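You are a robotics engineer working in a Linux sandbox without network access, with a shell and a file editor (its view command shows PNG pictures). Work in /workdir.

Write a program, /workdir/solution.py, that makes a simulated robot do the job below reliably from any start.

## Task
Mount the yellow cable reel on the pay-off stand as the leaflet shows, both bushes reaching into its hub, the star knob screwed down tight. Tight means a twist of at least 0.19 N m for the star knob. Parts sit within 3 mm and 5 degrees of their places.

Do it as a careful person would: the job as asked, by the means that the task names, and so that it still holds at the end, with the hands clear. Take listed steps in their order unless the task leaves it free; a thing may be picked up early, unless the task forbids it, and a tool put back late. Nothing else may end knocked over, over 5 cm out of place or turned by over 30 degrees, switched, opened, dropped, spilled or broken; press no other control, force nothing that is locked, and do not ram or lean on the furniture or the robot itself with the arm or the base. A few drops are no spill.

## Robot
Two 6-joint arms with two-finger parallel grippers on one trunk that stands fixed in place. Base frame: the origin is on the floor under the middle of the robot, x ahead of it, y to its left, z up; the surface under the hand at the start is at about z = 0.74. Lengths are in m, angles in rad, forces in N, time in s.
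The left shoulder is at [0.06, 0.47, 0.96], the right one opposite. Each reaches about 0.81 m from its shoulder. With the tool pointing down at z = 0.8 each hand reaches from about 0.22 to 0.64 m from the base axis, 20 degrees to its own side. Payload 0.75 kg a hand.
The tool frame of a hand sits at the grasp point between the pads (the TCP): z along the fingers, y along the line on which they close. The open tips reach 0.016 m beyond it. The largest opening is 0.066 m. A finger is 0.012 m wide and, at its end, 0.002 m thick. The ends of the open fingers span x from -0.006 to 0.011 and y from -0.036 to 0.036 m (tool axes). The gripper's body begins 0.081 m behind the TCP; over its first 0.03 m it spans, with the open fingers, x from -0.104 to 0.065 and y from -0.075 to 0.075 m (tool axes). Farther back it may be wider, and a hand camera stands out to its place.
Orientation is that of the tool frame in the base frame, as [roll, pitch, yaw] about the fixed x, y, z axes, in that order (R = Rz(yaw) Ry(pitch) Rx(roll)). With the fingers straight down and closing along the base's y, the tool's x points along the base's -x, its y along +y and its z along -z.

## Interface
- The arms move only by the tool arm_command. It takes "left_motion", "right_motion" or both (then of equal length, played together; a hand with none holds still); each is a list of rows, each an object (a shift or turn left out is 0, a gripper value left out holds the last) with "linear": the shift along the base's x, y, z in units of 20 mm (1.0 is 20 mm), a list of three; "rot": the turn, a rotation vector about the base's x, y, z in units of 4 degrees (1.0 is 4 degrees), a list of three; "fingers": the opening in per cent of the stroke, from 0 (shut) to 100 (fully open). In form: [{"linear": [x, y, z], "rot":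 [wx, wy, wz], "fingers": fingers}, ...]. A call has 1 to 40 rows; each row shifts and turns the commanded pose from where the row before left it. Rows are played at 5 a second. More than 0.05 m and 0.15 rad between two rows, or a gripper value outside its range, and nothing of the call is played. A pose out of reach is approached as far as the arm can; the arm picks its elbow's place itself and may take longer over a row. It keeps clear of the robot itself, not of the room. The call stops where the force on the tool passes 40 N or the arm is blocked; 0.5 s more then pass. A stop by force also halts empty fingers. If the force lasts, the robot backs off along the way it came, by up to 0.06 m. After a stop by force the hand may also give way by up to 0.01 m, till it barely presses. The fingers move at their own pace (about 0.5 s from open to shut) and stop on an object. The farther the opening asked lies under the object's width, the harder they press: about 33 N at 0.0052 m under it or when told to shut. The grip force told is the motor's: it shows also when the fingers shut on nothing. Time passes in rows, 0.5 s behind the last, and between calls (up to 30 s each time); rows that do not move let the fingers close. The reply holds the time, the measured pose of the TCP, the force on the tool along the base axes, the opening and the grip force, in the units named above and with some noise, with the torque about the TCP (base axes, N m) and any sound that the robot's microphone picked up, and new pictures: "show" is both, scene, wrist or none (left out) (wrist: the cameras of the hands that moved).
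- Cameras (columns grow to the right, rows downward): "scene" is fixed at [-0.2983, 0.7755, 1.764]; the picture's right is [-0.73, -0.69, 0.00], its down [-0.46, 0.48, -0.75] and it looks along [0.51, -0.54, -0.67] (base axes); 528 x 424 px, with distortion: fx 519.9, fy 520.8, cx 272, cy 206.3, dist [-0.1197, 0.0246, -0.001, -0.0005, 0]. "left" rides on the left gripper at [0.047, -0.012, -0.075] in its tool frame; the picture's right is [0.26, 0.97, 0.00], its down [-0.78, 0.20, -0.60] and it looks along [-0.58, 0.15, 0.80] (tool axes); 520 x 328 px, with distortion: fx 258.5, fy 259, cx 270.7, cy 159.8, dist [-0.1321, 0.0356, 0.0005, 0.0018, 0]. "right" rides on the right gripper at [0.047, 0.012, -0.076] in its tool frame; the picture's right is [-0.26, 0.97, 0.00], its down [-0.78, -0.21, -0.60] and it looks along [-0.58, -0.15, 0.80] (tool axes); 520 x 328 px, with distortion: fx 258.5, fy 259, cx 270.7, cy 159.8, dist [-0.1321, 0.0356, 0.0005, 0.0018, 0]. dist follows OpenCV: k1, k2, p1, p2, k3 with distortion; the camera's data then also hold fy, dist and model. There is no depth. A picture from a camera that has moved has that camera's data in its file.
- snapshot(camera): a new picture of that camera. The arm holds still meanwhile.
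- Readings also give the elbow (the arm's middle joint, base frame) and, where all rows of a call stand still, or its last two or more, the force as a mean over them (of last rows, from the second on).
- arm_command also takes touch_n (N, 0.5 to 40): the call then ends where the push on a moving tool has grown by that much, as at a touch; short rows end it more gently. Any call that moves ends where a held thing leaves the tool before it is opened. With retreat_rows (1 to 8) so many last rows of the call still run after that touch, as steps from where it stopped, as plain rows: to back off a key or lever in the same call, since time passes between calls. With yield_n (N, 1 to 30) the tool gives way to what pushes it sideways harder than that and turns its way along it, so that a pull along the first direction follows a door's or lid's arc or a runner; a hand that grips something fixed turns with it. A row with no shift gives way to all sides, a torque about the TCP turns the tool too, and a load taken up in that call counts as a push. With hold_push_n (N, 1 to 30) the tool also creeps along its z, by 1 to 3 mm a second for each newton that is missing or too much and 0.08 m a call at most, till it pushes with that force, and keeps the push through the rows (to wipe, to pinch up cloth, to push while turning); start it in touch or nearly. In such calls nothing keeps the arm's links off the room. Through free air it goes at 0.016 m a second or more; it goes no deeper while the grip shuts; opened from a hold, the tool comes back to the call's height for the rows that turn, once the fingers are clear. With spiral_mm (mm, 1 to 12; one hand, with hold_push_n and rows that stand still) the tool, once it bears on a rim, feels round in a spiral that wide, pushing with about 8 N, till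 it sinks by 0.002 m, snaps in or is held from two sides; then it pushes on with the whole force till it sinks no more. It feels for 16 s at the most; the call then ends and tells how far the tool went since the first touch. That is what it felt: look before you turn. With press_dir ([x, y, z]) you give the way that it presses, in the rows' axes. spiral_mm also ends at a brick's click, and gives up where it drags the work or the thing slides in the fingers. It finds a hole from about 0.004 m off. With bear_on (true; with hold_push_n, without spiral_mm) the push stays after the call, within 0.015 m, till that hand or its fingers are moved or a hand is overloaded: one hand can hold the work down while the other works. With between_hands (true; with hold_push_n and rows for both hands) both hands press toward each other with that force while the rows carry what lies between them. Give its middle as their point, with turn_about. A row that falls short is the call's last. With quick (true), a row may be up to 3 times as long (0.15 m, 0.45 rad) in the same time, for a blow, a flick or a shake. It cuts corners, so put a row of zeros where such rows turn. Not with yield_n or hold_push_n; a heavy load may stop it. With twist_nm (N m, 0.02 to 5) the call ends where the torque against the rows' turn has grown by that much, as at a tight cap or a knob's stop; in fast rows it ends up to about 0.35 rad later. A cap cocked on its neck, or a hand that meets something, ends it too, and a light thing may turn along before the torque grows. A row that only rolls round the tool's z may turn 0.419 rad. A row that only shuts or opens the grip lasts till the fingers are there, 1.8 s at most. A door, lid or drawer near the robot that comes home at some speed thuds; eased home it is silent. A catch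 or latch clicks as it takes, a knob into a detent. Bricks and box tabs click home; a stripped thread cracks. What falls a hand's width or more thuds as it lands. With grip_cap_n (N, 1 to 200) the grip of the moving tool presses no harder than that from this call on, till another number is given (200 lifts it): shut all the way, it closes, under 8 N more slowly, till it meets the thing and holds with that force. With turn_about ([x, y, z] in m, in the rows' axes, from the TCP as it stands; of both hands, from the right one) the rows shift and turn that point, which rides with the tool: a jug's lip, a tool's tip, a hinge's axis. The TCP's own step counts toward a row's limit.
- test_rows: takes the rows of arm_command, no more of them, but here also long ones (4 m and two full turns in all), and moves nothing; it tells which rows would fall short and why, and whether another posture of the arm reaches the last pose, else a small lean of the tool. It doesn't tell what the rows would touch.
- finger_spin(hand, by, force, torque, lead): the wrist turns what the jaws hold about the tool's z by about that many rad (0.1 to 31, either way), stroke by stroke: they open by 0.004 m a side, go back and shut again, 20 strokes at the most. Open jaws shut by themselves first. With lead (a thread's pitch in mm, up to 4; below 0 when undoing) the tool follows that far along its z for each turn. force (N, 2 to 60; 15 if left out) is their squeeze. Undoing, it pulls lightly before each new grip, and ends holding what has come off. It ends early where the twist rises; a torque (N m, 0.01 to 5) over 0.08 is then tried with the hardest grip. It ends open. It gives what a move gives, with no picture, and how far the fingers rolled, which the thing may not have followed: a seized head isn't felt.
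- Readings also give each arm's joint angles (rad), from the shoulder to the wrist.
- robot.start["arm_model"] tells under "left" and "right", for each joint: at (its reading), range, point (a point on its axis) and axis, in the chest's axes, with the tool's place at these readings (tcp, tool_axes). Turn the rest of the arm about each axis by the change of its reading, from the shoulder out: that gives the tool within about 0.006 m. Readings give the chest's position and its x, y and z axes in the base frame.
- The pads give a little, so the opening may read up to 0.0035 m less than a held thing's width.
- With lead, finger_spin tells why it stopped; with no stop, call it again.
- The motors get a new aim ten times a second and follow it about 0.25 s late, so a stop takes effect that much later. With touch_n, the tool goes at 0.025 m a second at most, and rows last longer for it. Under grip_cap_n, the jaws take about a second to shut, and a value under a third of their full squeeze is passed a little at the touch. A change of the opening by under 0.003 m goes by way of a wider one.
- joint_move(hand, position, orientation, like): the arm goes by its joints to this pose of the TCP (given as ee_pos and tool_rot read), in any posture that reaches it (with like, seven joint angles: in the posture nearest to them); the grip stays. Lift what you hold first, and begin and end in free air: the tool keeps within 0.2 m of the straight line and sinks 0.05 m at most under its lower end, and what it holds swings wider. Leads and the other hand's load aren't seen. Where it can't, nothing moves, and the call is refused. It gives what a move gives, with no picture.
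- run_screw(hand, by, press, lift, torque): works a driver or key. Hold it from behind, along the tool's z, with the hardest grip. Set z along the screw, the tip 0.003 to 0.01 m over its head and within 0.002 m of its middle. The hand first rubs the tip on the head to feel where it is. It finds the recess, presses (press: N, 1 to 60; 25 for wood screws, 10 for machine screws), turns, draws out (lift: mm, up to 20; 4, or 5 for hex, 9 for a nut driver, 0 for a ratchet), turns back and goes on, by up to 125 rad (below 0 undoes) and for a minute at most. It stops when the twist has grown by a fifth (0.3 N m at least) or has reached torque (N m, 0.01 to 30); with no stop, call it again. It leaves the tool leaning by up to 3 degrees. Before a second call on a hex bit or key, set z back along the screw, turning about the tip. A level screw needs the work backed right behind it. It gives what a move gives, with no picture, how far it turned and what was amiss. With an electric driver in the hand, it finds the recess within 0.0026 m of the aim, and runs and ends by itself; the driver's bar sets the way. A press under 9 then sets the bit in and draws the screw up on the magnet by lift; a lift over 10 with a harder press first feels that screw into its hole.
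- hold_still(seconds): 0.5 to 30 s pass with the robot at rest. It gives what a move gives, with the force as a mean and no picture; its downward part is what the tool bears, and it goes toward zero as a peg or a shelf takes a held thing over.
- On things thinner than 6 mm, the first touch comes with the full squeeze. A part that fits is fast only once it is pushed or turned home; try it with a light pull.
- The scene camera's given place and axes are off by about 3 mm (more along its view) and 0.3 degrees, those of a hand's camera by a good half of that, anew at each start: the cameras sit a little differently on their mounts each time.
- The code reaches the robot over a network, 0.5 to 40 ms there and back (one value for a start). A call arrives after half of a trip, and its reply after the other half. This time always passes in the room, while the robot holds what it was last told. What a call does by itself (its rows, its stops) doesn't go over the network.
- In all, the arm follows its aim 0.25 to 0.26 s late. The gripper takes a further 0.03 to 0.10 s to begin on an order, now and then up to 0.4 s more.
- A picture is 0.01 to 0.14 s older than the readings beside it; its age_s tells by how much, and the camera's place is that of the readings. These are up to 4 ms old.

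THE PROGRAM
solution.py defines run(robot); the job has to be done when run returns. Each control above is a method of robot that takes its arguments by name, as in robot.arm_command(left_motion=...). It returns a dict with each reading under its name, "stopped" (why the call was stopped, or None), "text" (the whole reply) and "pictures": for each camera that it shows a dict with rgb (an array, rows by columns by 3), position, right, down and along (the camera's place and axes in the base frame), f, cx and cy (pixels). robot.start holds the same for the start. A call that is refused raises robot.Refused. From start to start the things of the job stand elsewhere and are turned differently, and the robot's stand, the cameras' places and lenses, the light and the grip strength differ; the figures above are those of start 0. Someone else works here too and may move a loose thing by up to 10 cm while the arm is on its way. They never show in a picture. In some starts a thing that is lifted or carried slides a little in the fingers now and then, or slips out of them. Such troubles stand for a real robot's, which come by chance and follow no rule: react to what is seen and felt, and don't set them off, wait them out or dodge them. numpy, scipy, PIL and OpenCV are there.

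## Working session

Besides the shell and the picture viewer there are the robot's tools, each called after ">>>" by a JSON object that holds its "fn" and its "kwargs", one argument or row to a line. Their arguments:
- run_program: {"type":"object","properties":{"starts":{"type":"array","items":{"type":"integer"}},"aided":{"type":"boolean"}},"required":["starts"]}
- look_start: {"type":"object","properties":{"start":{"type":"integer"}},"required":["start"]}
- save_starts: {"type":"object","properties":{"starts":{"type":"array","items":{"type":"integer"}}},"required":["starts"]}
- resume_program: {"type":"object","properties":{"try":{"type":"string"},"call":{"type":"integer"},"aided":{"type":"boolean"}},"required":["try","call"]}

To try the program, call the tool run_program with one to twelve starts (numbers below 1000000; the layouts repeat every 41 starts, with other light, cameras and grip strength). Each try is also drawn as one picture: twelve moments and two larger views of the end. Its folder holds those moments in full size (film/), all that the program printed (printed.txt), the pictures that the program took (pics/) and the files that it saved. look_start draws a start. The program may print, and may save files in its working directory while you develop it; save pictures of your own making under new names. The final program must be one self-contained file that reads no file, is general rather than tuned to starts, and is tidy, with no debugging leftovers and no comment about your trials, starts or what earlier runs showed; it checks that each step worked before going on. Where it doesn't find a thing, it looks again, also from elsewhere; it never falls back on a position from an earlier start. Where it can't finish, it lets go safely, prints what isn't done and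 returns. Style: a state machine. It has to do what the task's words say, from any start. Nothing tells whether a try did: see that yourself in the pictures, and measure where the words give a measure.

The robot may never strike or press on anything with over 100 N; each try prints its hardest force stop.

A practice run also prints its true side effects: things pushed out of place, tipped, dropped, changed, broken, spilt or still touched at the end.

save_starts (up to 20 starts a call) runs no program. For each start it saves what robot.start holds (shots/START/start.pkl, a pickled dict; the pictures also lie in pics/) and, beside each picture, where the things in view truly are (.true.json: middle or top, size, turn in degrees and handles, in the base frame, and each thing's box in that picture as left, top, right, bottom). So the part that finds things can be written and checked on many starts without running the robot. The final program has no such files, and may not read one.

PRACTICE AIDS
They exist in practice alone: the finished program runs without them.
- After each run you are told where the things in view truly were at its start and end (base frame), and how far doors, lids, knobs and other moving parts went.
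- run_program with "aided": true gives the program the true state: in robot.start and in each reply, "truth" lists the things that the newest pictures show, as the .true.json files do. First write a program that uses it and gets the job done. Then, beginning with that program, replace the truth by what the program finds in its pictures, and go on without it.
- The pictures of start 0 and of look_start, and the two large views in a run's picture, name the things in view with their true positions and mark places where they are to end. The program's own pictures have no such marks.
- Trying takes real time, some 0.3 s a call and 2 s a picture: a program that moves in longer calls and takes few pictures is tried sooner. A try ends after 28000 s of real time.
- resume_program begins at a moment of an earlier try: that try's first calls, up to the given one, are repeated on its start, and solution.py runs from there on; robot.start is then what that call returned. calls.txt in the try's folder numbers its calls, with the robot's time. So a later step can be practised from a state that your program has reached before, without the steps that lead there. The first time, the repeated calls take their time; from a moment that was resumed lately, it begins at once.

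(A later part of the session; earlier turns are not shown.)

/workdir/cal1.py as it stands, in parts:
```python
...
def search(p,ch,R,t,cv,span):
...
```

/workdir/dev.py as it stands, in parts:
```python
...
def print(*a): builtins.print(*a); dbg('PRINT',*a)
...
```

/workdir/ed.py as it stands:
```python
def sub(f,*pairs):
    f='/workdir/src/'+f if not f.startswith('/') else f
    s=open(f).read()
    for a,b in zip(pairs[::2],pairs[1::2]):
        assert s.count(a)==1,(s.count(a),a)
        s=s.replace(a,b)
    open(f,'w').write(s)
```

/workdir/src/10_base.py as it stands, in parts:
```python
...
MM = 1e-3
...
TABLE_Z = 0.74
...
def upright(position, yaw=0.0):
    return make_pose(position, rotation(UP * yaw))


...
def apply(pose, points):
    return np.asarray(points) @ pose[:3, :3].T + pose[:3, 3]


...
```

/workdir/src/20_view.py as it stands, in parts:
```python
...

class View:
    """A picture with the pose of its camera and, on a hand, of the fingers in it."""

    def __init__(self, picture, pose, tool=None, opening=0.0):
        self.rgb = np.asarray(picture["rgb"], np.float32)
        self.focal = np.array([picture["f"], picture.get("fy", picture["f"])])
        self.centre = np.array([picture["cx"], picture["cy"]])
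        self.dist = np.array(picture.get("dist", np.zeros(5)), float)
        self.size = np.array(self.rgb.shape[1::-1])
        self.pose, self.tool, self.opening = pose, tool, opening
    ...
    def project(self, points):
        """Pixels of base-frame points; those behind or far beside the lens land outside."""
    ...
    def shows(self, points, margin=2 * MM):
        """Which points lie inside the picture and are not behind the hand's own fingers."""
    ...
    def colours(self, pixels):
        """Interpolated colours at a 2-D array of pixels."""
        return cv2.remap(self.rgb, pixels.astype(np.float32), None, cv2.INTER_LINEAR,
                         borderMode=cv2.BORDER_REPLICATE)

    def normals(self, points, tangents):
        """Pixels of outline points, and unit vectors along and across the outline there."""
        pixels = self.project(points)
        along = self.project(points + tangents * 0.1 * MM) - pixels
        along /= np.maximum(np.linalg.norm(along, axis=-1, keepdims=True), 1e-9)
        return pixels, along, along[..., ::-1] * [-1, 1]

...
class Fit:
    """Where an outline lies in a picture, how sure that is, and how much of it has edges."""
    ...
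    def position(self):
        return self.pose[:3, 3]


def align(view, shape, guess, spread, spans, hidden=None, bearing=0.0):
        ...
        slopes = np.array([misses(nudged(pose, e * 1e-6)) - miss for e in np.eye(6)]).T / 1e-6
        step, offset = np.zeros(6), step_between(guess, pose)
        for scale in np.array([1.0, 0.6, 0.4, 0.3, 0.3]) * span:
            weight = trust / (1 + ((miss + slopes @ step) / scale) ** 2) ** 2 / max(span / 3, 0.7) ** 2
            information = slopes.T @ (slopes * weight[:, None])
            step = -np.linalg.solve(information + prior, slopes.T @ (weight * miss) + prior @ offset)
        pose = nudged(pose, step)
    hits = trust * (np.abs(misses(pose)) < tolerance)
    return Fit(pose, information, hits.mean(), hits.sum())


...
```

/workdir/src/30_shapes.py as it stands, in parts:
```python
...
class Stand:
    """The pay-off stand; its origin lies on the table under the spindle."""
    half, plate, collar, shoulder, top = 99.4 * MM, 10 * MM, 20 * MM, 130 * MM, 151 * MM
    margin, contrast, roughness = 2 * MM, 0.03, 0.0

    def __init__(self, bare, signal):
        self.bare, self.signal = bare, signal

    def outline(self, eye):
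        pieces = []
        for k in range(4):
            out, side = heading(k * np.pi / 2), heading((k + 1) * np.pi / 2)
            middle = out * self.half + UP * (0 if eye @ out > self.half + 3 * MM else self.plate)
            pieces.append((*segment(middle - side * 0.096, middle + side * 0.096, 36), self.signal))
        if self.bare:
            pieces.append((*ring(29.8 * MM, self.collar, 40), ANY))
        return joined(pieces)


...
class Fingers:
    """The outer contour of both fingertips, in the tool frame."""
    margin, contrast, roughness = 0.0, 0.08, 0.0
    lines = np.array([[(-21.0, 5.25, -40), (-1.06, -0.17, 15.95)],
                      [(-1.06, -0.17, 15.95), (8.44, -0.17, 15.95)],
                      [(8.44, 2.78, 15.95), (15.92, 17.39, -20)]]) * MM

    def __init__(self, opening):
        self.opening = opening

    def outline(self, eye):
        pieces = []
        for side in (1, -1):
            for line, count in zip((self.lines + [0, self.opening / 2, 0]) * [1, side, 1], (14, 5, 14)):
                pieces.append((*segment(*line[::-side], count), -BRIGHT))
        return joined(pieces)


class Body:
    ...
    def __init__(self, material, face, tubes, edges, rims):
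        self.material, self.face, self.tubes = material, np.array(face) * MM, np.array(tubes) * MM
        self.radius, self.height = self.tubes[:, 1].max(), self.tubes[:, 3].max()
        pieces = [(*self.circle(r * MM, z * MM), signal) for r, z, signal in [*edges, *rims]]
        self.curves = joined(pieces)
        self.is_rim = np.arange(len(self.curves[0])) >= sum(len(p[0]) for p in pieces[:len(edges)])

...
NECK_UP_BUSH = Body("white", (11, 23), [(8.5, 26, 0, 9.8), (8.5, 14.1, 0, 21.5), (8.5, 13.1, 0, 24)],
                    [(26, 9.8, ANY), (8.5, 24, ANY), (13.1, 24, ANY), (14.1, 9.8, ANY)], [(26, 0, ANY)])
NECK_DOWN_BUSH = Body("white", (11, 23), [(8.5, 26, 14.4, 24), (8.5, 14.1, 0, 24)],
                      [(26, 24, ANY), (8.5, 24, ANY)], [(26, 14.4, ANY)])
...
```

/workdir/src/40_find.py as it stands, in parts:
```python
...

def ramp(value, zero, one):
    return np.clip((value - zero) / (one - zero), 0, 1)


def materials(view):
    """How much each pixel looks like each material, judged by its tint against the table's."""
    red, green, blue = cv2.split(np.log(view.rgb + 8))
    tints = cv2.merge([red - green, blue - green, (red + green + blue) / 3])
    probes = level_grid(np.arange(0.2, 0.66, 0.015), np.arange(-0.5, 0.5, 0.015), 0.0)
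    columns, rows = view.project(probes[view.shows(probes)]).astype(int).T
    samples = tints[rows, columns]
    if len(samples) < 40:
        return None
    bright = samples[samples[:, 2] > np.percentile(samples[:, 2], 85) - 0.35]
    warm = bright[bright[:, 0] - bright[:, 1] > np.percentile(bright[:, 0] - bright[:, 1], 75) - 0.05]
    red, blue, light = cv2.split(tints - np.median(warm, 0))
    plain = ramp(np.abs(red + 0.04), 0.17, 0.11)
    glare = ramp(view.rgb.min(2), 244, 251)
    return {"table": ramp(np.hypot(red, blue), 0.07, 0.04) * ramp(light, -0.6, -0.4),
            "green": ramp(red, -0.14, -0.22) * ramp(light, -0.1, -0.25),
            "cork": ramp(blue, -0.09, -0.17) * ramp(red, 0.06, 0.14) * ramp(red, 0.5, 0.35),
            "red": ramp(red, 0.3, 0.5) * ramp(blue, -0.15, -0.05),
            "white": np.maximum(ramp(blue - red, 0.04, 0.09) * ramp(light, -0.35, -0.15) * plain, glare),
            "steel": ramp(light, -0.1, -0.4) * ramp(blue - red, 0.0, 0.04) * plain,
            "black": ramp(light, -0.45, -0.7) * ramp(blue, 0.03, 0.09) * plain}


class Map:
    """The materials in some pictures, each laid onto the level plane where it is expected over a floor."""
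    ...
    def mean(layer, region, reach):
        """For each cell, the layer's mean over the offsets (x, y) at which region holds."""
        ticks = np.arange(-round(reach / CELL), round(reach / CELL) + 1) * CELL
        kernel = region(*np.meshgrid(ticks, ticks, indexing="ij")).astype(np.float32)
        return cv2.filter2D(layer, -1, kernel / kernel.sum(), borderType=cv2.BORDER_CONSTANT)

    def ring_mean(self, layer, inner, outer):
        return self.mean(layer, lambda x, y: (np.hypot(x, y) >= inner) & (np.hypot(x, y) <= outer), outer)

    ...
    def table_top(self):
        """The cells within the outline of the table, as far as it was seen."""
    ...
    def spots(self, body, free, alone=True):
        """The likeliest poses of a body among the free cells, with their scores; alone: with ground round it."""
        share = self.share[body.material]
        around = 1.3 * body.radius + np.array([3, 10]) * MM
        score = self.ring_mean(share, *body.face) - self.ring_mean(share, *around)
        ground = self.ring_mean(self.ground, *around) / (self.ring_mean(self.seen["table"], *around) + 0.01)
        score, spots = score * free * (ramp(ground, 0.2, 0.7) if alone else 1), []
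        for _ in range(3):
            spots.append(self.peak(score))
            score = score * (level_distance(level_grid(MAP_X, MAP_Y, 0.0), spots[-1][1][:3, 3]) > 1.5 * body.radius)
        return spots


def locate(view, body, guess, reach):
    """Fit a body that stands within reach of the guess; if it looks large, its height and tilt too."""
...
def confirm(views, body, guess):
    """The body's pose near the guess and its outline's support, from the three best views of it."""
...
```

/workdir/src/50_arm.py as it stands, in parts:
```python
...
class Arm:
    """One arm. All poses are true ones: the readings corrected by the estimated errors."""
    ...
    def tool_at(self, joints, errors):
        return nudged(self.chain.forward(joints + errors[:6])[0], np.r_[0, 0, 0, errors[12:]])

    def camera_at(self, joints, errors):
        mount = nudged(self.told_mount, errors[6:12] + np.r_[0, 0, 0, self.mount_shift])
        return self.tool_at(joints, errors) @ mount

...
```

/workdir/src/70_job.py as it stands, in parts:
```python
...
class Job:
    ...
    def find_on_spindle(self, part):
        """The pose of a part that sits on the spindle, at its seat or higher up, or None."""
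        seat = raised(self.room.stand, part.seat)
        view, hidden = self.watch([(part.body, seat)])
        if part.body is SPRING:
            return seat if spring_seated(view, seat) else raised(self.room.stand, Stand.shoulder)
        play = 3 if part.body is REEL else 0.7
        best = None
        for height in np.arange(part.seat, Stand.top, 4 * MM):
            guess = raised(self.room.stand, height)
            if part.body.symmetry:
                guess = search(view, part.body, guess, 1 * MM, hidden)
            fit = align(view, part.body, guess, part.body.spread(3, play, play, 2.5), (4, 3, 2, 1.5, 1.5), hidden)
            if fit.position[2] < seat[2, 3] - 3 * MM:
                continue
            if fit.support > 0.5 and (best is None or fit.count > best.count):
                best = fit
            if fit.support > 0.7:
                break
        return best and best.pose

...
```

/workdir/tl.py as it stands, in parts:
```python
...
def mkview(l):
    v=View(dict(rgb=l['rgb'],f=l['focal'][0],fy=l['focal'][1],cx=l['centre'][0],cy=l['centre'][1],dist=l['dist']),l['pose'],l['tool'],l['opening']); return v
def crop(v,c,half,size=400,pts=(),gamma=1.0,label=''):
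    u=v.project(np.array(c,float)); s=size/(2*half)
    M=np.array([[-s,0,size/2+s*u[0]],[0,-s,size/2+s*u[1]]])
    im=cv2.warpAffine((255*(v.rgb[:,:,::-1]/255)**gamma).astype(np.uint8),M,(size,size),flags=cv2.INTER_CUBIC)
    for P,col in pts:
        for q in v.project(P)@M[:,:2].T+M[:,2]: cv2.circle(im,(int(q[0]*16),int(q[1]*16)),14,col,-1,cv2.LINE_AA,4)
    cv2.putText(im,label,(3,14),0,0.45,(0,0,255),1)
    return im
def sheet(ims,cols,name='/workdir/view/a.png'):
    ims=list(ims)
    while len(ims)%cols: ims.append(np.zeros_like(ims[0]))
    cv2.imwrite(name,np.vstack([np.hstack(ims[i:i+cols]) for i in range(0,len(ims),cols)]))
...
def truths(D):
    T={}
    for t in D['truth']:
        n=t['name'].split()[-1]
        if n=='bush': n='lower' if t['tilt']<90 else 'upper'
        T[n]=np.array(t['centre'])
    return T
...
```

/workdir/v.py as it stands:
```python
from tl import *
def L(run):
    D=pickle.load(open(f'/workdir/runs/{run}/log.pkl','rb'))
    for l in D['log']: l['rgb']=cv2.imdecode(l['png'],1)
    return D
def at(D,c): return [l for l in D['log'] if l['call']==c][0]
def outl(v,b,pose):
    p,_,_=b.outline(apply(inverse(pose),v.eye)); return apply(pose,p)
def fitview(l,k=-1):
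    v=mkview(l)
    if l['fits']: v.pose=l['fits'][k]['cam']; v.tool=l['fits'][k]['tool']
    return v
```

```bash
cd /workdir; export MALLOC_TRIM_THRESHOLD_=1000000000 MALLOC_MMAP_THRESHOLD_=1000000000; ls runs | tail -30; cat > g1.py <<'E'
from v import *
View.place=lambda s:None
def survey_views(run,upto=None):
    D=L(run); key=[k for k in D['check'] if k[1]=='survey'][0]; c=D['check'][key]
    class Rb: start=D['start']
    A={}
    for h,e in zip(('left','right'),c['arms']):
        a=A[h]=Arm(Rb,h); a.errors=e['errors']; a.mount_shift=e['mount_shift']
    V=[];T={}
    for l in D['log']:
        if l['call']<=(upto or key[0]):
            v=mkview(l); a=A[l['side']]; v.pose=a.camera_at(l['joints'],a.errors); v.tool=a.tool_at(l['joints'],a.errors); v.call=l['call']; V.append(v); T.update(truths(l))
    return D,V,T,c,key
if __name__=='__main__':
    D,V,T,c,key=survey_views('046_start25',80)
    print(key,T)
    g=upright([*T['lower'][:2],TABLE_Z])
    ims=[]
    for v in V:
        if v.shows(T['lower'][None]).all():
            f=locate(v,NECK_UP_BUSH,g,13*MM); f2=locate(v,NECK_DOWN_BUSH,g,13*MM)
            print(v.call,round(f.support,2),round(f2.support,2),(f.position-g[:3,3]).round(4),np.linalg.norm(v.eye-g[:3,3]).round(2))
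            ims.append(crop(v,T['lower'],45,300,label=str(v.call)))
    sheet(ims,4)
E
python g1.py; cat runs/046_start25/printed.txt | head -40
```

```text
043_start5
043_start8
044_start123
044_start124
044_start127
044_start129
044_start130
044_start132
044_start134
044_start139
045_start164
045_start166
045_start168
045_start173
045_start175
045_start176
045_start180
045_start181
046_start206
046_start207
046_start208
046_start211
046_start213
046_start215
046_start223
046_start224
046_start227
046_start230
046_start231
046_start25
(42, 'survey') {}
The cork disc is mounted.
The lower bush is nowhere to be seen.
Not done: lower bush, reel, upper bush, spring, star knob.Traceback (most recent call last):
  File "/workdir/g1.py", line 17, in <module>
    g=upright([*T['lower'][:2],TABLE_Z])
                ~^^^^^^^^^
KeyError: 'lower'
```

View /workdir/view/a.png

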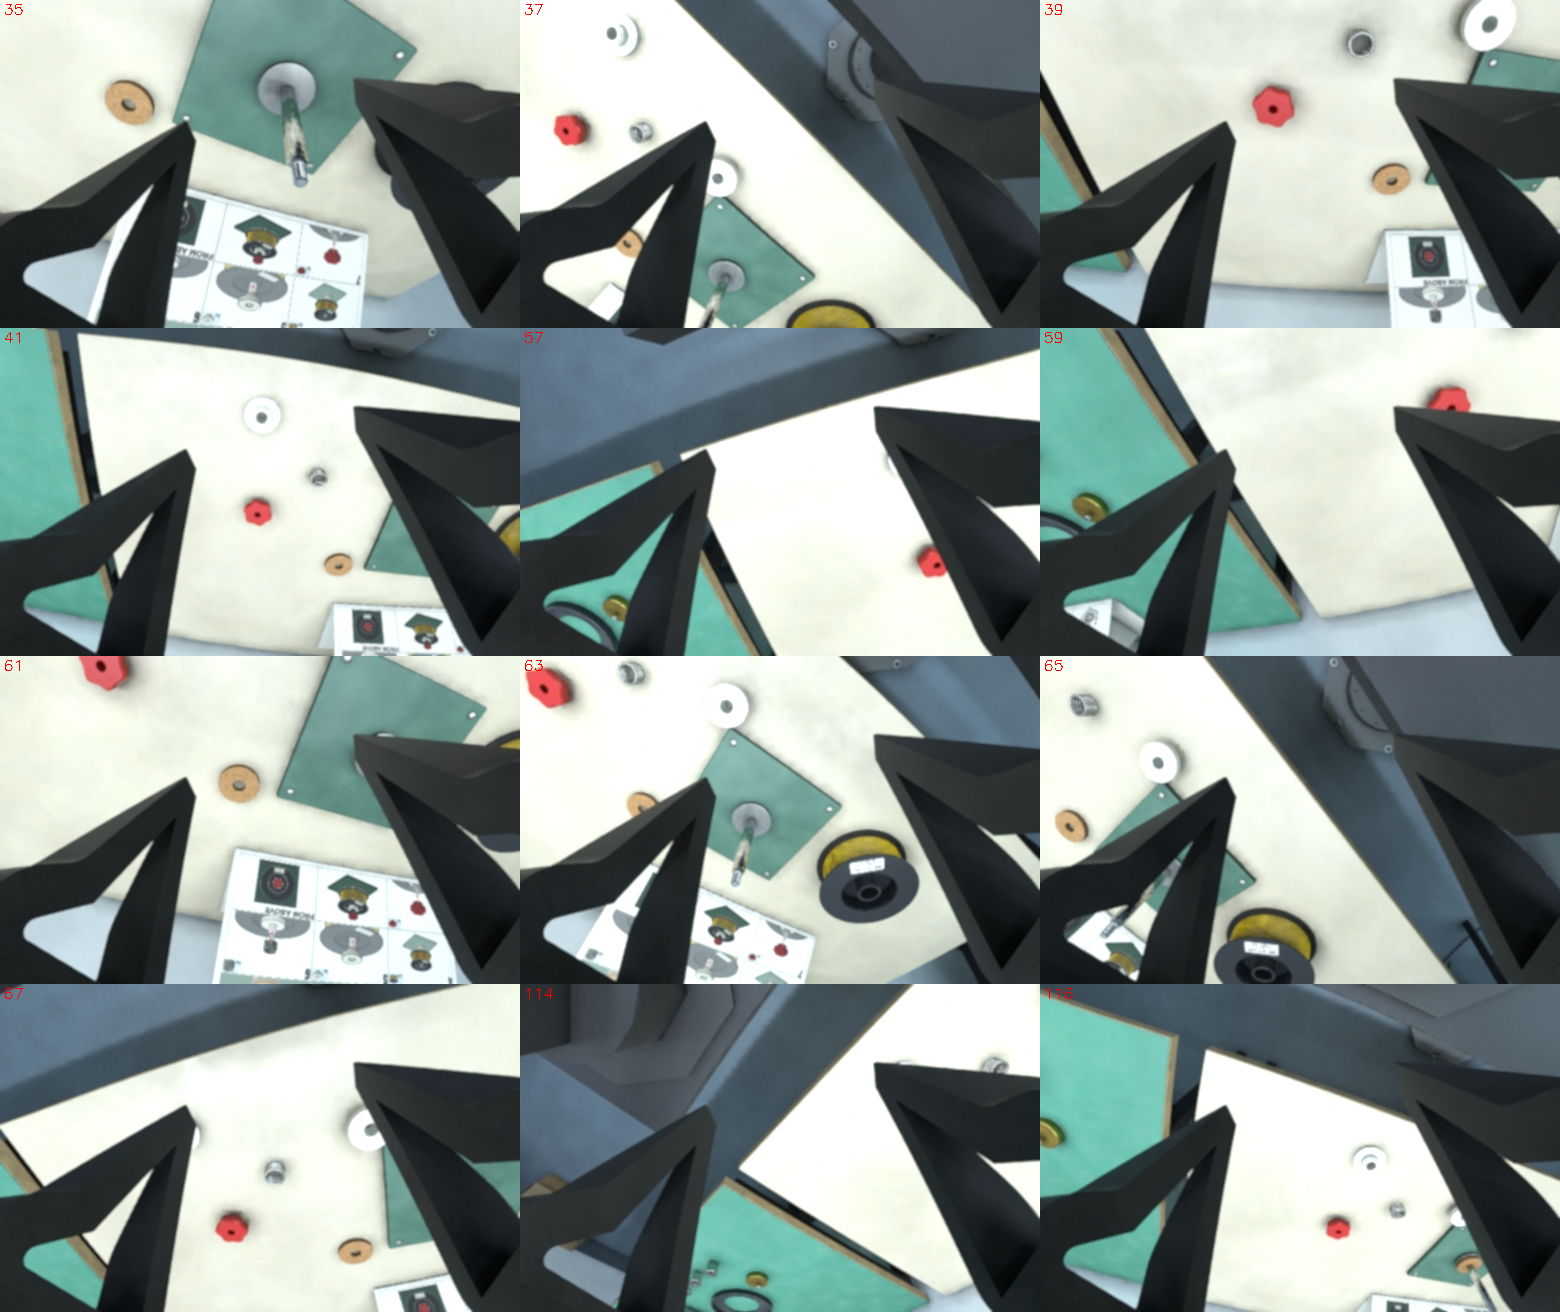

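```bash
cd /workdir; export MALLOC_TRIM_THRESHOLD_=1000000000 MALLOC_MMAP_THRESHOLD_=1000000000; cat dev.py | head -80; ls runs/046_start25; python - <<'E'
from v import *
D=L('046_start25'); print(D.keys()); print([ (t['name'],t['centre'],t.get('tilt')) for t in D['start'].get('truth',[])]); print(D['log'][0].keys(), D['log'][5]['truth'])
E
```

```text
# ================================================================ development harness
import re, pickle, sys, traceback, builtins, time
np.set_printoptions(linewidth=200,suppress=True)
LOG=[]; CHECK={}; DBG=open('dbg.txt','w')
def dbg(*a): builtins.print(*a,file=DBG,flush=True)
def print(*a): builtins.print(*a); dbg('PRINT',*a)
class Spy:
    def __init__(s,r): s.r=r; s.start=r.start; s.Refused=r.Refused; s.n=0; s.t=0; s.truth=[]; s.f=open('replies.txt','w')
    def __getattr__(s,k):
        def call(**kw):
            x=getattr(s.r,k)(**kw); s.n+=1
            s.t=x.get('t',s.t)
            if x.get('pictures'): s.truth=x.get('truth',[])
            opts={a:(len(b) if 'motion' in a else b) for a,b in kw.items()}; side='left' if 'left_motion' in kw else 'right'
            s.f.write(f'--- {s.n} {k} {opts}\n'+' | '.join(l for l in x.get('text','').split('\n') if not l.startswith(('chest','truth','left' if side=='right' else 'right')) and 'elbow' not in l)[:900]+'\n'); s.f.flush()
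            if x.get('stopped'): dbg('   [stop %d] %s'%(s.n,x['stopped']))
            extra={a:b for a,b in x.items() if not a.startswith(('left','right','chest','stop')) and a not in('t','stopped','text','pictures','truth','taken')}
            if extra: dbg('   [%d]'%s.n,extra)
            return x
        return call
NAMES={id(DISC):'disc',id(NECK_UP_BUSH):'lower',id(NECK_DOWN_BUSH):'upper',id(REEL):'reel',id(SPRING):'spring',id(KNOB):'knob',id(HUB_UP_KNOB):'knob'}
def true_of(n,near):
    c=[t for t in JOB.robot.truth if t['name'].split()[-1]==('bush' if n in('lower','upper') else n)]
    if not c: return ''
    t=min(c,key=lambda t:np.linalg.norm(np.array(t['centre'])-near)); return 'true %s t%s y%s'%(t['centre'],t['tilt'],t['yaw'])
_align=align
def align(view,shape,guess,spread,spans,hidden=None,bearing=0.0):
    f=_align(view,shape,guess,spread,spans,hidden,bearing)
    who=sys._getframe(1).f_code.co_name; who2=sys._getframe(2).f_code.co_name
    if who in('locate','fit_stand'): who=who2
    if who not in('measure_mount','<listcomp>','confirm','refined'):
        n=NAMES.get(id(shape),'stand'); e=step_between(guess,f.pose); S=JOB.room.stand
        rel=(f.position-(S[:3,3] if S is not None else 0))*1e3
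        if who!='calibrate' and not(who=='watch' and spans[0]==8) and not(who=='find_on_spindle' and f.support<.4):
            dbg('    %d %s %s s%.2f n%d d%s r%s at%s tilt%.1f'%(JOB.robot.n,who,n,f.support,f.count,(e[3:]*1e3).round(1),np.degrees(e[:3]).round(1),rel.round(1),tilt_of(f.pose)/DEG),true_of(n,f.position) if n!='stand' else '')
        if hasattr(view,'entry'): view.entry['fits'].append(dict(who=who,n=n,guess=guess,pose=f.pose,support=f.support,cam=view.pose,tool=view.tool))
    return f
_look=Arm.look
def look(self):
    v=_look(self)
    v.entry=dict(call=JOB.robot.n,state=STATE[0],png=cv2.imencode('.png',v.rgb.astype(np.uint8))[1],focal=v.focal,centre=v.centre,dist=v.dist,pose=v.pose,tool=v.tool,opening=v.opening,side=self.side,joints=v.joints,fits=[],truth=JOB.robot.truth,other=[(a.pose,a.opening) for a in JOB.arms if a is not self][0]); LOG.append(v.entry); return v
Arm.look=look
STATE=['']
def snapshot(j):
    ai=lambda a:j.arms.index(a); P=j.plan
    return dict(arms=[dict(errors=a.errors,mount_shift=a.mount_shift.copy(),mount_information=a.mount_information.copy(),aim=a.aim,laden=a.laden,told_mount=a.told_mount,chain=dict(a.chain.__dict__)) for a in j.arms],
        stand=j.room.stand,leaflet=j.room.leaflet,top=None if j.room.table_top is None else np.packbits(j.room.table_top),parts=[(None if p.pose is None else p.pose.copy(),p.mounted) for p in j.room.parts],flipped=[p.upside_down for p in j.room.parts],arm=ai(j.arm),held=j.held,
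        plan=P and (j.room.parts.index(P.part),P.grip.cost,ai(P.grip.arm),P.grip.lean,P.grip.yaw,P.stop,P.stop_yaw),strokes=j.strokes and (ai(j.strokes.arm),*j.strokes[1:]))
def restore(j,c):
    for a,d in zip(j.arms,c['arms']):
        d=dict(d); a.chain.__dict__.update(d.pop('chain')); a.__dict__.update(d)
    j.room.calibration.stand=c['stand']; j.room.leaflet=c['leaflet']; j.room.table_top=np.unpackbits(c['top']).reshape(len(MAP_X),-1)>0
    for p,(q,m) in zip(j.room.parts,c['parts']): p.pose,p.mounted=q,m
    j.arm=j.arms[c['arm']]; j.held=c['held']; P=c['plan']; S=c['strokes']
    j.plan=P and Plan(j.room.parts[P[0]],Grip(P[1],j.arms[P[2]],P[3],P[4]),P[5],P[6]); j.strokes=S and Strokes(j.arms[S[0]],*S[1:])
def wrap(name):
    f=getattr(Job,name)
    def g(self,*a,**k):
        STATE[0]=name; CHECK[self.robot.n,name]=snapshot(self)
        dbg('%d t%.0f %s'%(self.robot.n,self.robot.t,name.upper()))
        r=f(self,*a,**k)
        if name=='choose' and self.plan:
            P=self.plan; dbg('    plan',P.part.name,P.grip.arm.side,'lean',round(P.grip.lean/DEG),'turn',round((P.grip.yaw-P.grip.arm.bearing(P.part.pose[:3,3]))/DEG),'cost %.1f'%P.grip.cost,'at',P.part.pose[:3,3].round(3),'stop',None if P.stop is None else (P.stop[:3,3].round(3),round(tilt_of(P.stop)/DEG),round((P.stop_yaw-P.grip.arm.bearing(P.stop[:3,3]))/DEG)))
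        if name=='survey': dbg('    stand',self.room.foot.round(4),[np.degrees(a.errors[:6]).round(1) for a in self.arms],[None if p.pose is None else p.pose[:2,3].round(3) for p in self.room.parts])
        return r
    setattr(Job,name,g)
for _n in 'calibrate survey search choose approach pick put_down carry thread seat_reel jiggle check start_knob try_knob screw tighten inspect recover give_up'.split(): wrap(_n)
_fis=fit_in_space
def fit_in_space(views,body,place):
    t0=time.time(); p,s=_fis(views,body,place); m=body.middle(p)
    dbg('    %d SPACE %s%s n%d s%.2f t%.0f at%s %.0fs'%(JOB.robot.n,NAMES[id(body)],'^'*(body is HUB_UP_KNOB),len(views),s,tilt_of(p)/DEG,m.round(3),time.time()-t0),true_of(NAMES[id(body)],m))
    return p,s
_command=Arm.command
def command(self,rows,**o):
    _command(self,rows,**o); j=JOB; fr=[sys._getframe(k).f_code.co_name for k in range(1,5)]
    if STATE[0] in('thread','start_knob','try_knob','put_down','seat_reel') and self is j.arm and j.held is not None and ('lower_to' in fr or 'hold_push_n' in o or o=={} and fr[0]=='follow' and fr[1]=='start_knob'):
        dbg('    %d held at'%j.robot.n,((j.held_pose()[:3,3]-j.room.foot)*1e3).round(1),'F',self.force,'off',(j.offset*1e3).round(1))
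    if STATE[0]=='screw' and 'twist_nm' in o or STATE[0]=='tighten' and fr[1]=='tighten':
calls.txt
dbg.txt
film.png
log.pkl
printed.txt
replies.txt
solution.py
dict_keys(['log', 'check', 'start'])
[]
dict_keys(['call', 'state', 'png', 'focal', 'centre', 'dist', 'pose', 'tool', 'opening', 'side', 'joints', 'fits', 'truth', 'other', 'rgb']) []
```

```bash
cd /workdir; tail -n +81 dev.py; cat runs/046_start25/dbg.txt | cut -c1-220 | head -30; ls shots | tr '\n' ' '; ls shots/25/pics; cat shots/25/pics/*scene*.true.json | tr -d ' \n' | cut -c1-1500
```

```text
        dbg('    %d turn %d w%.1f F'%(j.robot.n,j.hand_turn()/DEG,self.opening*1e3),self.force,'M',self.torque)
    if STATE[0]=='pick' and 'grip_cap_n' in o:
        dbg('    %d grip w%.1f F'%(j.robot.n,self.opening*1e3),self.force)
Arm.command=command
def run(robot):
    global JOB
    spy=Spy(robot); chosen=None
    for path,n,name,then in RESUME:
        t=float(re.search(r'--- %d .*\nt: ([0-9.]+)'%n,open(f'/workdir/runs/{path}/replies.txt').read()).group(1))
        if abs(t-robot.start.get('t',-9))<2.5: chosen=path,n,name,then
    if chosen:
        path,n,name,then=chosen; s=int(path.split('start')[1]); spy.n=n; spy.t=robot.start['t']
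        spy.start=pickle.load(open(f'/workdir/runs/{path}/log.pkl','rb')).get('start') or pickle.load(open(f'/workdir/shots/{s%41}/start.pkl','rb'))
    else: assert robot.start['t']<1,robot.start['t']
    JOB=Job.__new__(Job); JOB.robot=spy; JOB.room=Room(Calibration([]),[]); JOB.__init__(spy); state=JOB.calibrate
    if chosen:
        restore(JOB,pickle.load(open(f'/workdir/runs/{path}/log.pkl','rb'))['check'][n,name]); state=getattr(JOB,then)
        for a in JOB.arms: a.take(robot.start)
    try:
        JOB.run(state)
        dbg('end t%.0f'%spy.t,[(t['name'].split()[-1],t['centre'],t['tilt']) for t in spy.snapshot(camera='scene').get('truth',[])])
    finally: pickle.dump(dict(log=LOG,check=CHECK,start={k:spy.start[k] for k in spy.start if k not in('pictures','truth')}|dict(pictures={k:spy.start['pictures'][k] for k in('left','right')})),open('log.pkl','wb'))
0 t0 CALIBRATE
42 t58 SURVEY
    stand [ 0.5416 -0.0285  0.74  ] [array([ 0.3,  0. ,  0.6, -1.6,  1.4, -1.1]), array([ 0.4, -0.2,  0.5, -0.7,  0.7,  0.9])] [array([ 0.642, -0.18 ]), None, array([0.516, 0.191]), array([ 0.419, -0.145]), array([ 0.457
68 t100 CHOOSE
    plan cork disc right lean 40 turn 20 cost 6.5 at [ 0.642 -0.18   0.74 ] stop None
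68 t100 APPROACH
    71 approach disc s0.87 n95 d[ 1.4  0.8 -1.3] r[-0.  -0.1  0. ] at[ 100.  -152.    -1.3] tilt0.1 
71 t114 PICK
    78 grip w53.1 F [-4.  -0.8  1.6]
    80 look_in_hand disc s0.81 n76 d[0.9 0.2 0.9] r[-0.3 -0.1 -0. ] at[ 101.4 -152.5   25.3] tilt0.6 
80 t124 CARRY
    83 look_in_hand disc s0.82 n76 d[ 0.   0.1 -0.1] r[-0.   0.1 -0. ] at[ -0.2   1.1 177.4] tilt0.7 
84 t130 THREAD
    91 watch stand s0.98 n124 d[-2.8  3.1  3.1] r[-0.1  0.1 -0. ] at[ 0.7 -0.8 -0.5] tilt0.1 
    91 centre disc s0.97 n39 d[-1.7 -1.6  1.2] r[0.7 1.4 0. ] at[ -1.7  -1.7 159. ] tilt1.8 
    95 watch stand s0.98 n118 d[-2.8  2.9  3.1] r[-0.1  0.   0. ] at[ 0.8 -0.5 -0.5] tilt0.1 
    95 centre disc s0.97 n37 d[ 0.1  0.1 -0.2] r[ 0.9  0.2 -0. ] at[ -0.2   0.2 157.2] tilt0.9 
    96 held at [ -1.4   1.4 138.7] F [1.8 1.5 2.7] off [-1.6 -1.5  1.1]
    100 held at [  3.1   2.4 131.1] F [-3.8 -4.2  7.7] off [-1.6 -1.5  1.1]
    102 look_in_hand disc s0.73 n67 d[-0.7 -0.7  0.7] r[-5.1  6.2 -0. ] at[  2.9   1.9 137.8] tilt7.4 
    105 watch stand s0.98 n115 d[-2.7  2.9  3.1] r[-0.1  0.1  0. ] at[ 0.6 -0.1 -0.7] tilt0.1 
    105 centre disc s0.93 n39 d[-0.3 -0.3 -0.7] r[-0.1  0.1 -0. ] at[ -0.8  -0.3 136.9] tilt0.3 
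    106 held at [  0.3  -0.  120.7] F [2.2 0.7 3.3] off [-1.1 -1.1  0.4]
    107 held at [  0.2   0.1 124.5] F [ 3.3  2.1 -3. ] off [-1.1 -1.1  0.4]
   [108] {'heard': 'thud'}
109 t159 CHECK
    111 watch stand s0.97 n113 d[-3.   3.1  3.4] r[-0.1  0.1 -0. ] at[ 0.9 -0.3 -0.5] tilt0.1 
    111 find_on_spindle disc s0.89 n99 d[ 0.1 -0.2 -0.7] r[-0.1  0.1  0. ] at[ 0.1 -0.2 19.3] tilt0.2 
PRINT The cork disc is mounted.
111 t163 CHOOSE
0 1 10 11 12 13 14 15 16 17 18 19 2 3 4 5 6 7 8 9 ls: cannot access 'shots/25/pics': No such file or directory
cat: 'shots/25/pics/*scene*.true.json': No such file or directory
```

```bash
cd /workdir; grep -c "true \[" runs/04[456]_*/dbg.txt; head -5 runs/046_start25/calls.txt; tail -3 runs/046_start206/dbg.txt | cut -c1-400; tail -12 runs/046_start25/dbg.txt | cut -c1-300
```

```text
runs/044_start123/dbg.txt:55
runs/044_start124/dbg.txt:68
runs/044_start127/dbg.txt:69
runs/044_start129/dbg.txt:79
runs/044_start130/dbg.txt:45
runs/044_start132/dbg.txt:5
runs/044_start134/dbg.txt:67
runs/044_start139/dbg.txt:59
runs/045_start164/dbg.txt:39
runs/045_start166/dbg.txt:57
runs/045_start168/dbg.txt:42
runs/045_start173/dbg.txt:45
runs/045_start175/dbg.txt:34
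runs/045_start176/dbg.txt:45
runs/045_start180/dbg.txt:65
runs/045_start181/dbg.txt:45
runs/046_start206/dbg.txt:47
runs/046_start207/dbg.txt:39
runs/046_start208/dbg.txt:38
runs/046_start211/dbg.txt:50
runs/046_start213/dbg.txt:40
runs/046_start215/dbg.txt:110
runs/046_start223/dbg.txt:44
runs/046_start224/dbg.txt:36
runs/046_start227/dbg.txt:54
runs/046_start230/dbg.txt:16
runs/046_start231/dbg.txt:40
runs/046_start25/dbg.txt:0
1 2.3 s arm_command
2 4.4 s arm_command
3 5.1 s arm_command
4 7.8 s arm_command
5 8.5 s arm_command
    359 find_on_spindle knob s1.00 n91 d[ 0.3 -0.1 -0. ] r[ 1.  -0.3  1.9] at[ -0.7  -1.1 138. ] tilt1.1 true [0.397, 0.07, 0.89] t0 y43.0
PRINT The reel is mounted and the star knob is tight.
end t699 [('reel', [0.397, 0.07, 0.812], 0), ('bush', [0.397, 0.07, 0.843], 180), ('spring', [0.397, 0.07, 0.866], 0), ('knob', [0.397, 0.07, 0.89], 0)]
    111 watch stand s0.97 n113 d[-3.   3.1  3.4] r[-0.1  0.1 -0. ] at[ 0.9 -0.3 -0.5] tilt0.1 
    111 find_on_spindle disc s0.89 n99 d[ 0.1 -0.2 -0.7] r[-0.1  0.1  0. ] at[ 0.1 -0.2 19.3] tilt0.2 
PRINT The cork disc is mounted.
111 t163 CHOOSE
111 t163 SEARCH
    124 SPACE lower n3 s0.17 t52 at[ 0.402 -0.183  0.765] 8s 
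    130 SPACE lower n3 s0.25 t96 at[ 0.306 -0.644  0.727] 7s 
    153 SPACE lower n3 s0.15 t100 at[ 0.469 -0.237  0.73 ] 8s 
PRINT The lower bush is nowhere to be seen.
181 t312 GIVE_UP
PRINT Not done: lower bush, reel, upper bush, spring, star knob.
end t316 []
```

```bash
cd /workdir; export MALLOC_TRIM_THRESHOLD_=1000000000 MALLOC_MMAP_THRESHOLD_=1000000000; cat > g2.py <<'E'
from g1 import *
D,V,T,c,key=survey_views('046_start25',68)
g=upright([0.33,-0.35,TABLE_Z])
v=[v for v in V if v.call==41][0]
g=search(v,NECK_UP_BUSH,g,0.04); g=locate(v,NECK_UP_BUSH,g,9*MM).pose; print(g[:3,3]); g=upright([*g[:2,3],TABLE_Z])
ims=[]
for v in V:
    if v.shows(g[None,:3,3]).all():
        f=locate(v,NECK_UP_BUSH,g,13*MM); f2=locate(v,NECK_DOWN_BUSH,g,13*MM)
        print(v.call,round(f.support,2),round(f2.support,2),(f.position-g[:3,3]).round(4),np.linalg.norm(v.eye-g[:3,3]).round(2))
        ims.append(crop(v,g[:3,3],45,320,label=str(v.call)))
print([confirm(V,b,g)[1] for b in (NECK_UP_BUSH,NECK_DOWN_BUSH)])
ch=Map(V)
top=ch.table_top()
sheet(ims,4,'view/b.png')
L_=[ch.share['white'],ch.ground,top*1.0,ch.share['steel']]
a=np.vstack([np.hstack(L_[:2]),np.hstack(L_[2:])])
b=cv2.imread('view/b.png'); a=cv2.cvtColor((a*255).astype(np.uint8),cv2.COLOR_GRAY2BGR); a=cv2.resize(a,(1280,int(a.shape[0]*1280/a.shape[1])))
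cv2.imwrite('view/a.png',np.vstack([a,b]))
E
python g2.py
```

```text
[ 0.37491953 -0.36977309  0.7404937 ]
37 0.46 0.41 [-0.0004  0.0018  0.0003] 0.42
41 0.58 0.66 [-0.      0.      0.0005] 0.39
52 0.96 0.57 [ 0.0012 -0.0033  0.    ] 0.56
[np.float64(0.5193809558092141), np.float64(0.5948565538755084)]
```

View /workdir/view/a.png

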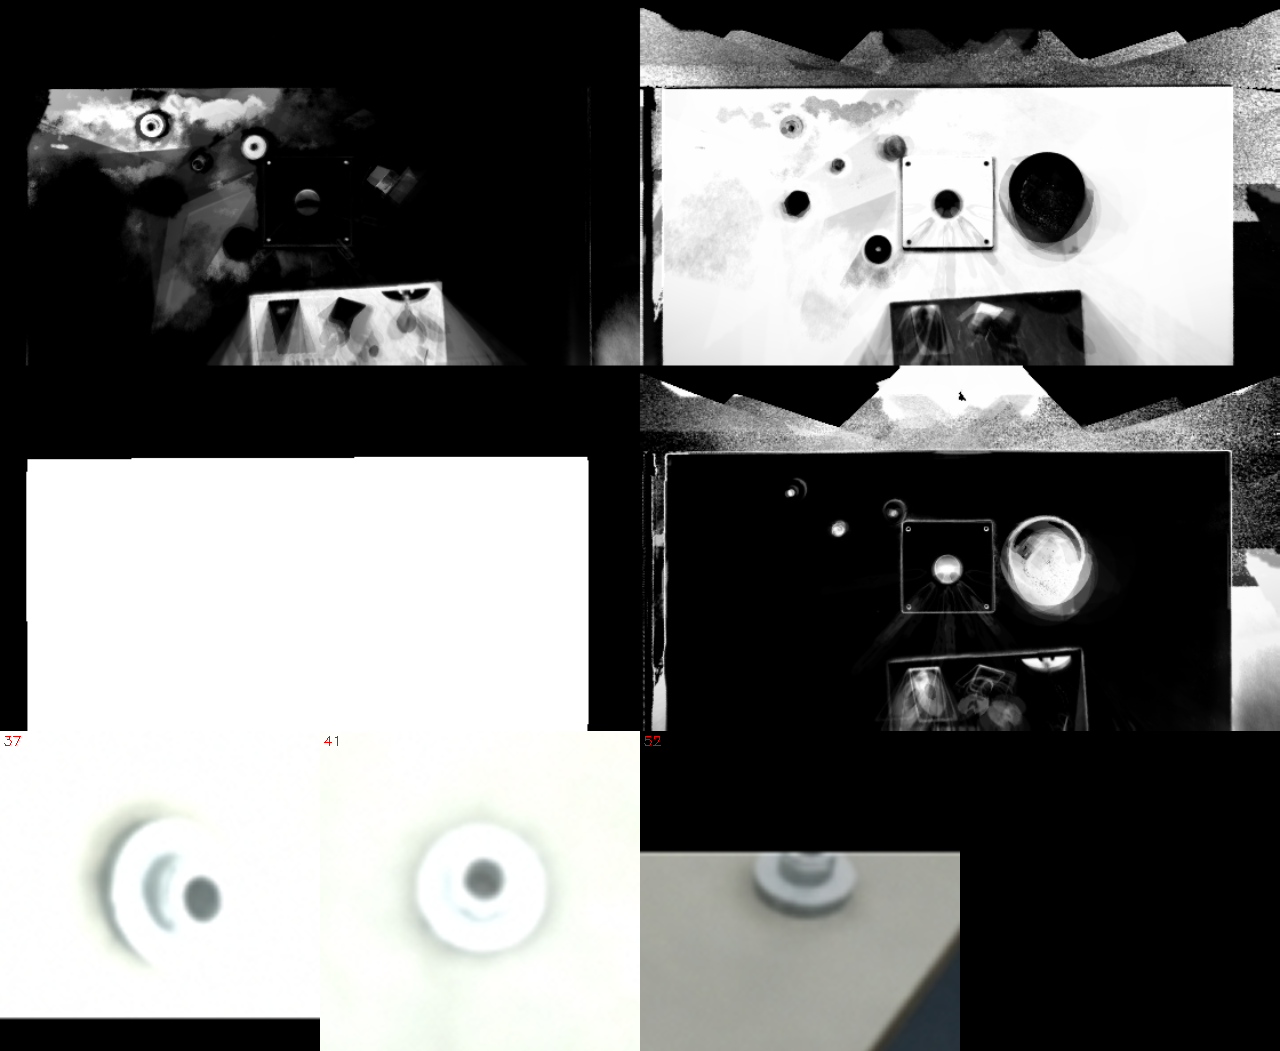

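```bash
cd /workdir; export MALLOC_TRIM_THRESHOLD_=1000000000 MALLOC_MMAP_THRESHOLD_=1000000000; cp -r src src_046; cat ed.py; cat > /tmp/e.py <<'E'
import sys; sys.path.insert(0,'/workdir'); from ed import sub
sub('src/20_view.py','''    def normals(self, points, tangents):''','''    def glare(self, points):
        """How far the picture is blown out to white at these points."""
        return glare_of(self.colours(self.project(points)[None])[0])

    def normals(self, points, tangents):''')
sub('src/20_view.py','''class View:
''','''def ramp(value, zero, one):
    return np.clip((value - zero) / (one - zero), 0, 1)


def glare_of(rgb):
    return ramp(rgb.min(-1), 244, 251)


class View:
''')
sub('src/20_view.py','''    return Fit(pose, information, hits.mean(), hits.sum())''','''    # An edge of a pale shape may be lost in glare; there its lack counts for less.
    excused = 0.6 * shape.pale * (1 - hits) * view.glare(apply(pose, local))
    return Fit(pose, information, hits.sum() / (1 - excused).sum(), hits.sum())''')
sub('src/30_shapes.py','''    margin, contrast, roughness = 2 * MM, 0.03, 0.0''','''    margin, contrast, roughness, pale = 2 * MM, 0.03, 0.0, False''')
sub('src/30_shapes.py','''    margin, contrast, roughness = 0.0, 0.08, 0.0''','''    margin, contrast, roughness, pale = 0.0, 0.08, 0.0, False''')
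sub('src/30_shapes.py','''        self.radius, self.height = self.tubes[:, 1].max(), self.tubes[:, 3].max()
''','''        self.radius, self.height = self.tubes[:, 1].max(), self.tubes[:, 3].max()
        self.pale = material == "white"
''')
sub('src/40_find.py','''def ramp(value, zero, one):
    return np.clip((value - zero) / (one - zero), 0, 1)


''','')
sub('src/40_find.py','''    glare = ramp(view.rgb.min(2), 244, 251)
''','''    glare = glare_of(view.rgb)
''')
sub('src/40_find.py','''        score = self.ring_mean(share, *body.face) - self.ring_mean(share, *around)
''','''        beside = self.ring_mean(share, *around)
        if body.pale:
            # In glare only its bore stands out.
            beside = np.minimum(beside, self.ring_mean(share, 0, 6 * MM))
        score = self.ring_mean(share, *body.face) - beside
''')
sub('src/70_job.py','''            if fit.position[2] < seat[2, 3] - 3 * MM:
                continue
''','''            if fit.support < 0.7 and fit.position[2] < seat[2, 3] - 3 * MM:
                continue
''')
E
python /tmp/e.py; python g2.py; grep -n "SPACE\|PRINT\|find_on_spindle reel" runs/046_start215/dbg.txt | cut -c1-200 | head -40; nproc
```

```text
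def sub(f,*pairs):
    f='/workdir/src/'+f if not f.startswith('/') else f
    s=open(f).read()
    for a,b in zip(pairs[::2],pairs[1::2]):
        assert s.count(a)==1,(s.count(a),a)
        s=s.replace(a,b)
    open(f,'w').write(s)
[ 0.37491953 -0.36977309  0.7404937 ]
37 0.46 0.41 [-0.0004  0.0018  0.0003] 0.42
41 0.58 0.66 [-0.      0.      0.0005] 0.39
52 0.96 0.57 [ 0.0012 -0.0033  0.    ] 0.56
[np.float64(0.5193809558092141), np.float64(0.5948565538755084)]
31:PRINT The cork disc is mounted.
66:PRINT The lower bush is mounted.
87:    198 find_on_spindle reel s0.92 n262 d[ 1.5  1.1 -4.7] r[-0.2  0.8 -0. ] at[ 1.5  1.1 34.3] tilt0.8 true [0.497, 0.07, 0.812] t0 y79.0
88:    198 find_on_spindle reel s0.91 n261 d[ 1.4  1.  -8.7] r[-0.2  0.8 -0. ] at[ 1.4  1.  34.3] tilt0.8 true [0.497, 0.07, 0.812] t0 y79.0
89:    198 find_on_spindle reel s0.48 n136 d[ 1.6  1.1 -7. ] r[ 1.4 -0.7 -0. ] at[ 1.6  1.1 40. ] tilt1.6 true [0.497, 0.07, 0.812] t0 y79.0
90:PRINT The reel is not on the spindle.
92:    211 SPACE reel n3 s0.32 t37 at[0.592 0.035 0.785] 10s true [0.497, 0.07, 0.812] t0 y79.0
93:    232 SPACE reel n3 s0.27 t36 at[0.559 0.035 0.809] 10s true [0.497, 0.07, 0.812] t0 y79.0
95:PRINT Trouble: no hand can take the reel where it lies.
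98:    245 SPACE reel n3 s0.90 t0 at[0.499 0.067 0.81 ] 12s true [0.497, 0.07, 0.812] t0 y79.0
117:    286 find_on_spindle reel s0.91 n262 d[ 1.3  1.3 -4.6] r[-0.2  0.8 -0. ] at[ 1.3  1.3 34.4] tilt0.8 true [0.497, 0.07, 0.812] t0 y77.0
118:    286 find_on_spindle reel s0.91 n261 d[ 1.2  1.2 -8.5] r[-0.2  0.8 -0. ] at[ 1.2  1.2 34.5] tilt0.9 true [0.497, 0.07, 0.812] t0 y77.0
119:PRINT The reel is not on the spindle.
121:    299 SPACE reel n3 s0.32 t35 at[0.588 0.04  0.787] 10s true [0.497, 0.07, 0.812] t0 y77.0
122:    321 SPACE reel n3 s0.37 t37 at[0.571 0.04  0.8  ] 9s true [0.497, 0.07, 0.812] t0 y77.0
124:PRINT Trouble: no hand can take the reel where it lies.
127:    334 SPACE reel n3 s0.89 t0 at[0.499 0.067 0.81 ] 11s true [0.497, 0.07, 0.812] t0 y77.0
147:    377 find_on_spindle reel s0.89 n260 d[ 1.7  1.6 -4.9] r[-0.2  0.7 -0. ] at[ 1.7  1.6 34.1] tilt0.7 true [0.497, 0.07, 0.812] t0 y76.0
148:    377 find_on_spindle reel s0.89 n259 d[ 1.6  1.5 -8.8] r[-0.2  0.7 -0. ] at[ 1.6  1.5 34.2] tilt0.8 true [0.497, 0.07, 0.812] t0 y76.0
149:PRINT The reel is not on the spindle.
151:    390 SPACE reel n3 s0.30 t53 at[0.601 0.052 0.768] 10s true [0.497, 0.07, 0.812] t0 y76.0
152:    411 SPACE reel n3 s0.28 t36 at[0.558 0.038 0.807] 11s true [0.497, 0.07, 0.812] t0 y76.0
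154:PRINT Trouble: no hand can take the reel where it lies.
157:    424 SPACE reel n3 s0.91 t0 at[0.499 0.067 0.811] 11s true [0.497, 0.07, 0.812] t0 y76.0
176:    465 find_on_spindle reel s0.89 n254 d[ 1.4  0.8 -4.9] r[-0.1  0.7 -0. ] at[ 1.4  0.8 34.1] tilt0.7 true [0.497, 0.069, 0.812] t0 y76.0
177:    465 find_on_spindle reel s0.89 n254 d[ 1.3  0.7 -8.8] r[-0.1  0.7 -0. ] at[ 1.3  0.7 34.2] tilt0.7 true [0.497, 0.069, 0.812] t0 y76.0
178:PRINT The reel is not on the spindle.
180:    478 SPACE reel n3 s0.30 t35 at[0.593 0.049 0.784] 11s true [0.497, 0.069, 0.812] t0 y76.0
181:    497 SPACE reel n2 s0.35 t54 at[0.539 0.057 0.793] 8s true [0.497, 0.069, 0.812] t0 y76.0
182:    504 SPACE reel n3 s0.17 t95 at[ 0.269 -0.153  0.786] 11s true [0.497, 0.069, 0.812] t0 y76.0
183:    537 SPACE reel n3 s0.89 t0 at[0.498 0.067 0.81 ] 11s true [0.497, 0.069, 0.812] t0 y76.0
189:PRINT Trouble: the fingers do not get down to the reel.
193:    552 find_on_spindle reel s0.90 n257 d[ 0.8  0.4 -4.3] r[-0.1  0.7 -0. ] at[ 0.8  0.4 34.7] tilt0.7 true [0.497, 0.069, 0.812] t0 y76.0
194:    552 find_on_spindle reel s0.90 n257 d[ 0.7  0.3 -8.3] r[-0.2  0.7 -0. ] at[ 0.7  0.3 34.7] tilt0.7 true [0.497, 0.069, 0.812] t0 y76.0
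195:PRINT The reel is not on the spindle.
197:    565 SPACE reel n3 s0.28 t72 at[0.601 0.05  0.776] 11s true [0.497, 0.069, 0.812] t0 y76.0
199:PRINT Trouble: no hand can take the reel where it lies.
203:PRINT Trouble: no hand can take the reel where it lies.
206:    626 SPACE reel n2 s0.30 t53 at[0.549 0.047 0.798] 6s true [0.497, 0.069, 0.812] t0 y76.0
207:    634 SPACE reel n3 s0.17 t95 at[ 0.268 -0.151  0.785] 9s true [0.497, 0.069, 0.812] t0 y76.0
2Traceback (most recent call last):
  File "/tmp/e.py", line 2, in <module>
    sub('src/20_view.py','''    def normals(self, points, tangents):''','''    def glare(self, points):
    ~~~^^^^^^^^^^^^^^^^^^^^^^^^^^^^^^^^^^^^^^^^^^^^^^^^^^^^^^^^^^^^^^^^^^^^^^^^^^^^^^^^^^^^^^^^^^^^^^^^
            """How far the picture is blown out to white at these points."""
            ^^^^^^^^^^^^^^^^^^^^^^^^^^^^^^^^^^^^^^^^^^^^^^^^^^^^^^^^^^^^^^^^
            return glare_of(self.colours(self.project(points)[None])[0])
            ^^^^^^^^^^^^^^^^^^^^^^^^^^^^^^^^^^^^^^^^^^^^^^^^^^^^^^^^^^^^
    
    
        def normals(self, points, tangents):''')
        ^^^^^^^^^^^^^^^^^^^^^^^^^^^^^^^^^^^^^^^^
  File "/workdir/ed.py", line 3, in sub
    s=open(f).read()
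      ~~~~^^^
FileNotFoundError: [Errno 2] No such file or directory: '/workdir/src/src/20_view.py'
```

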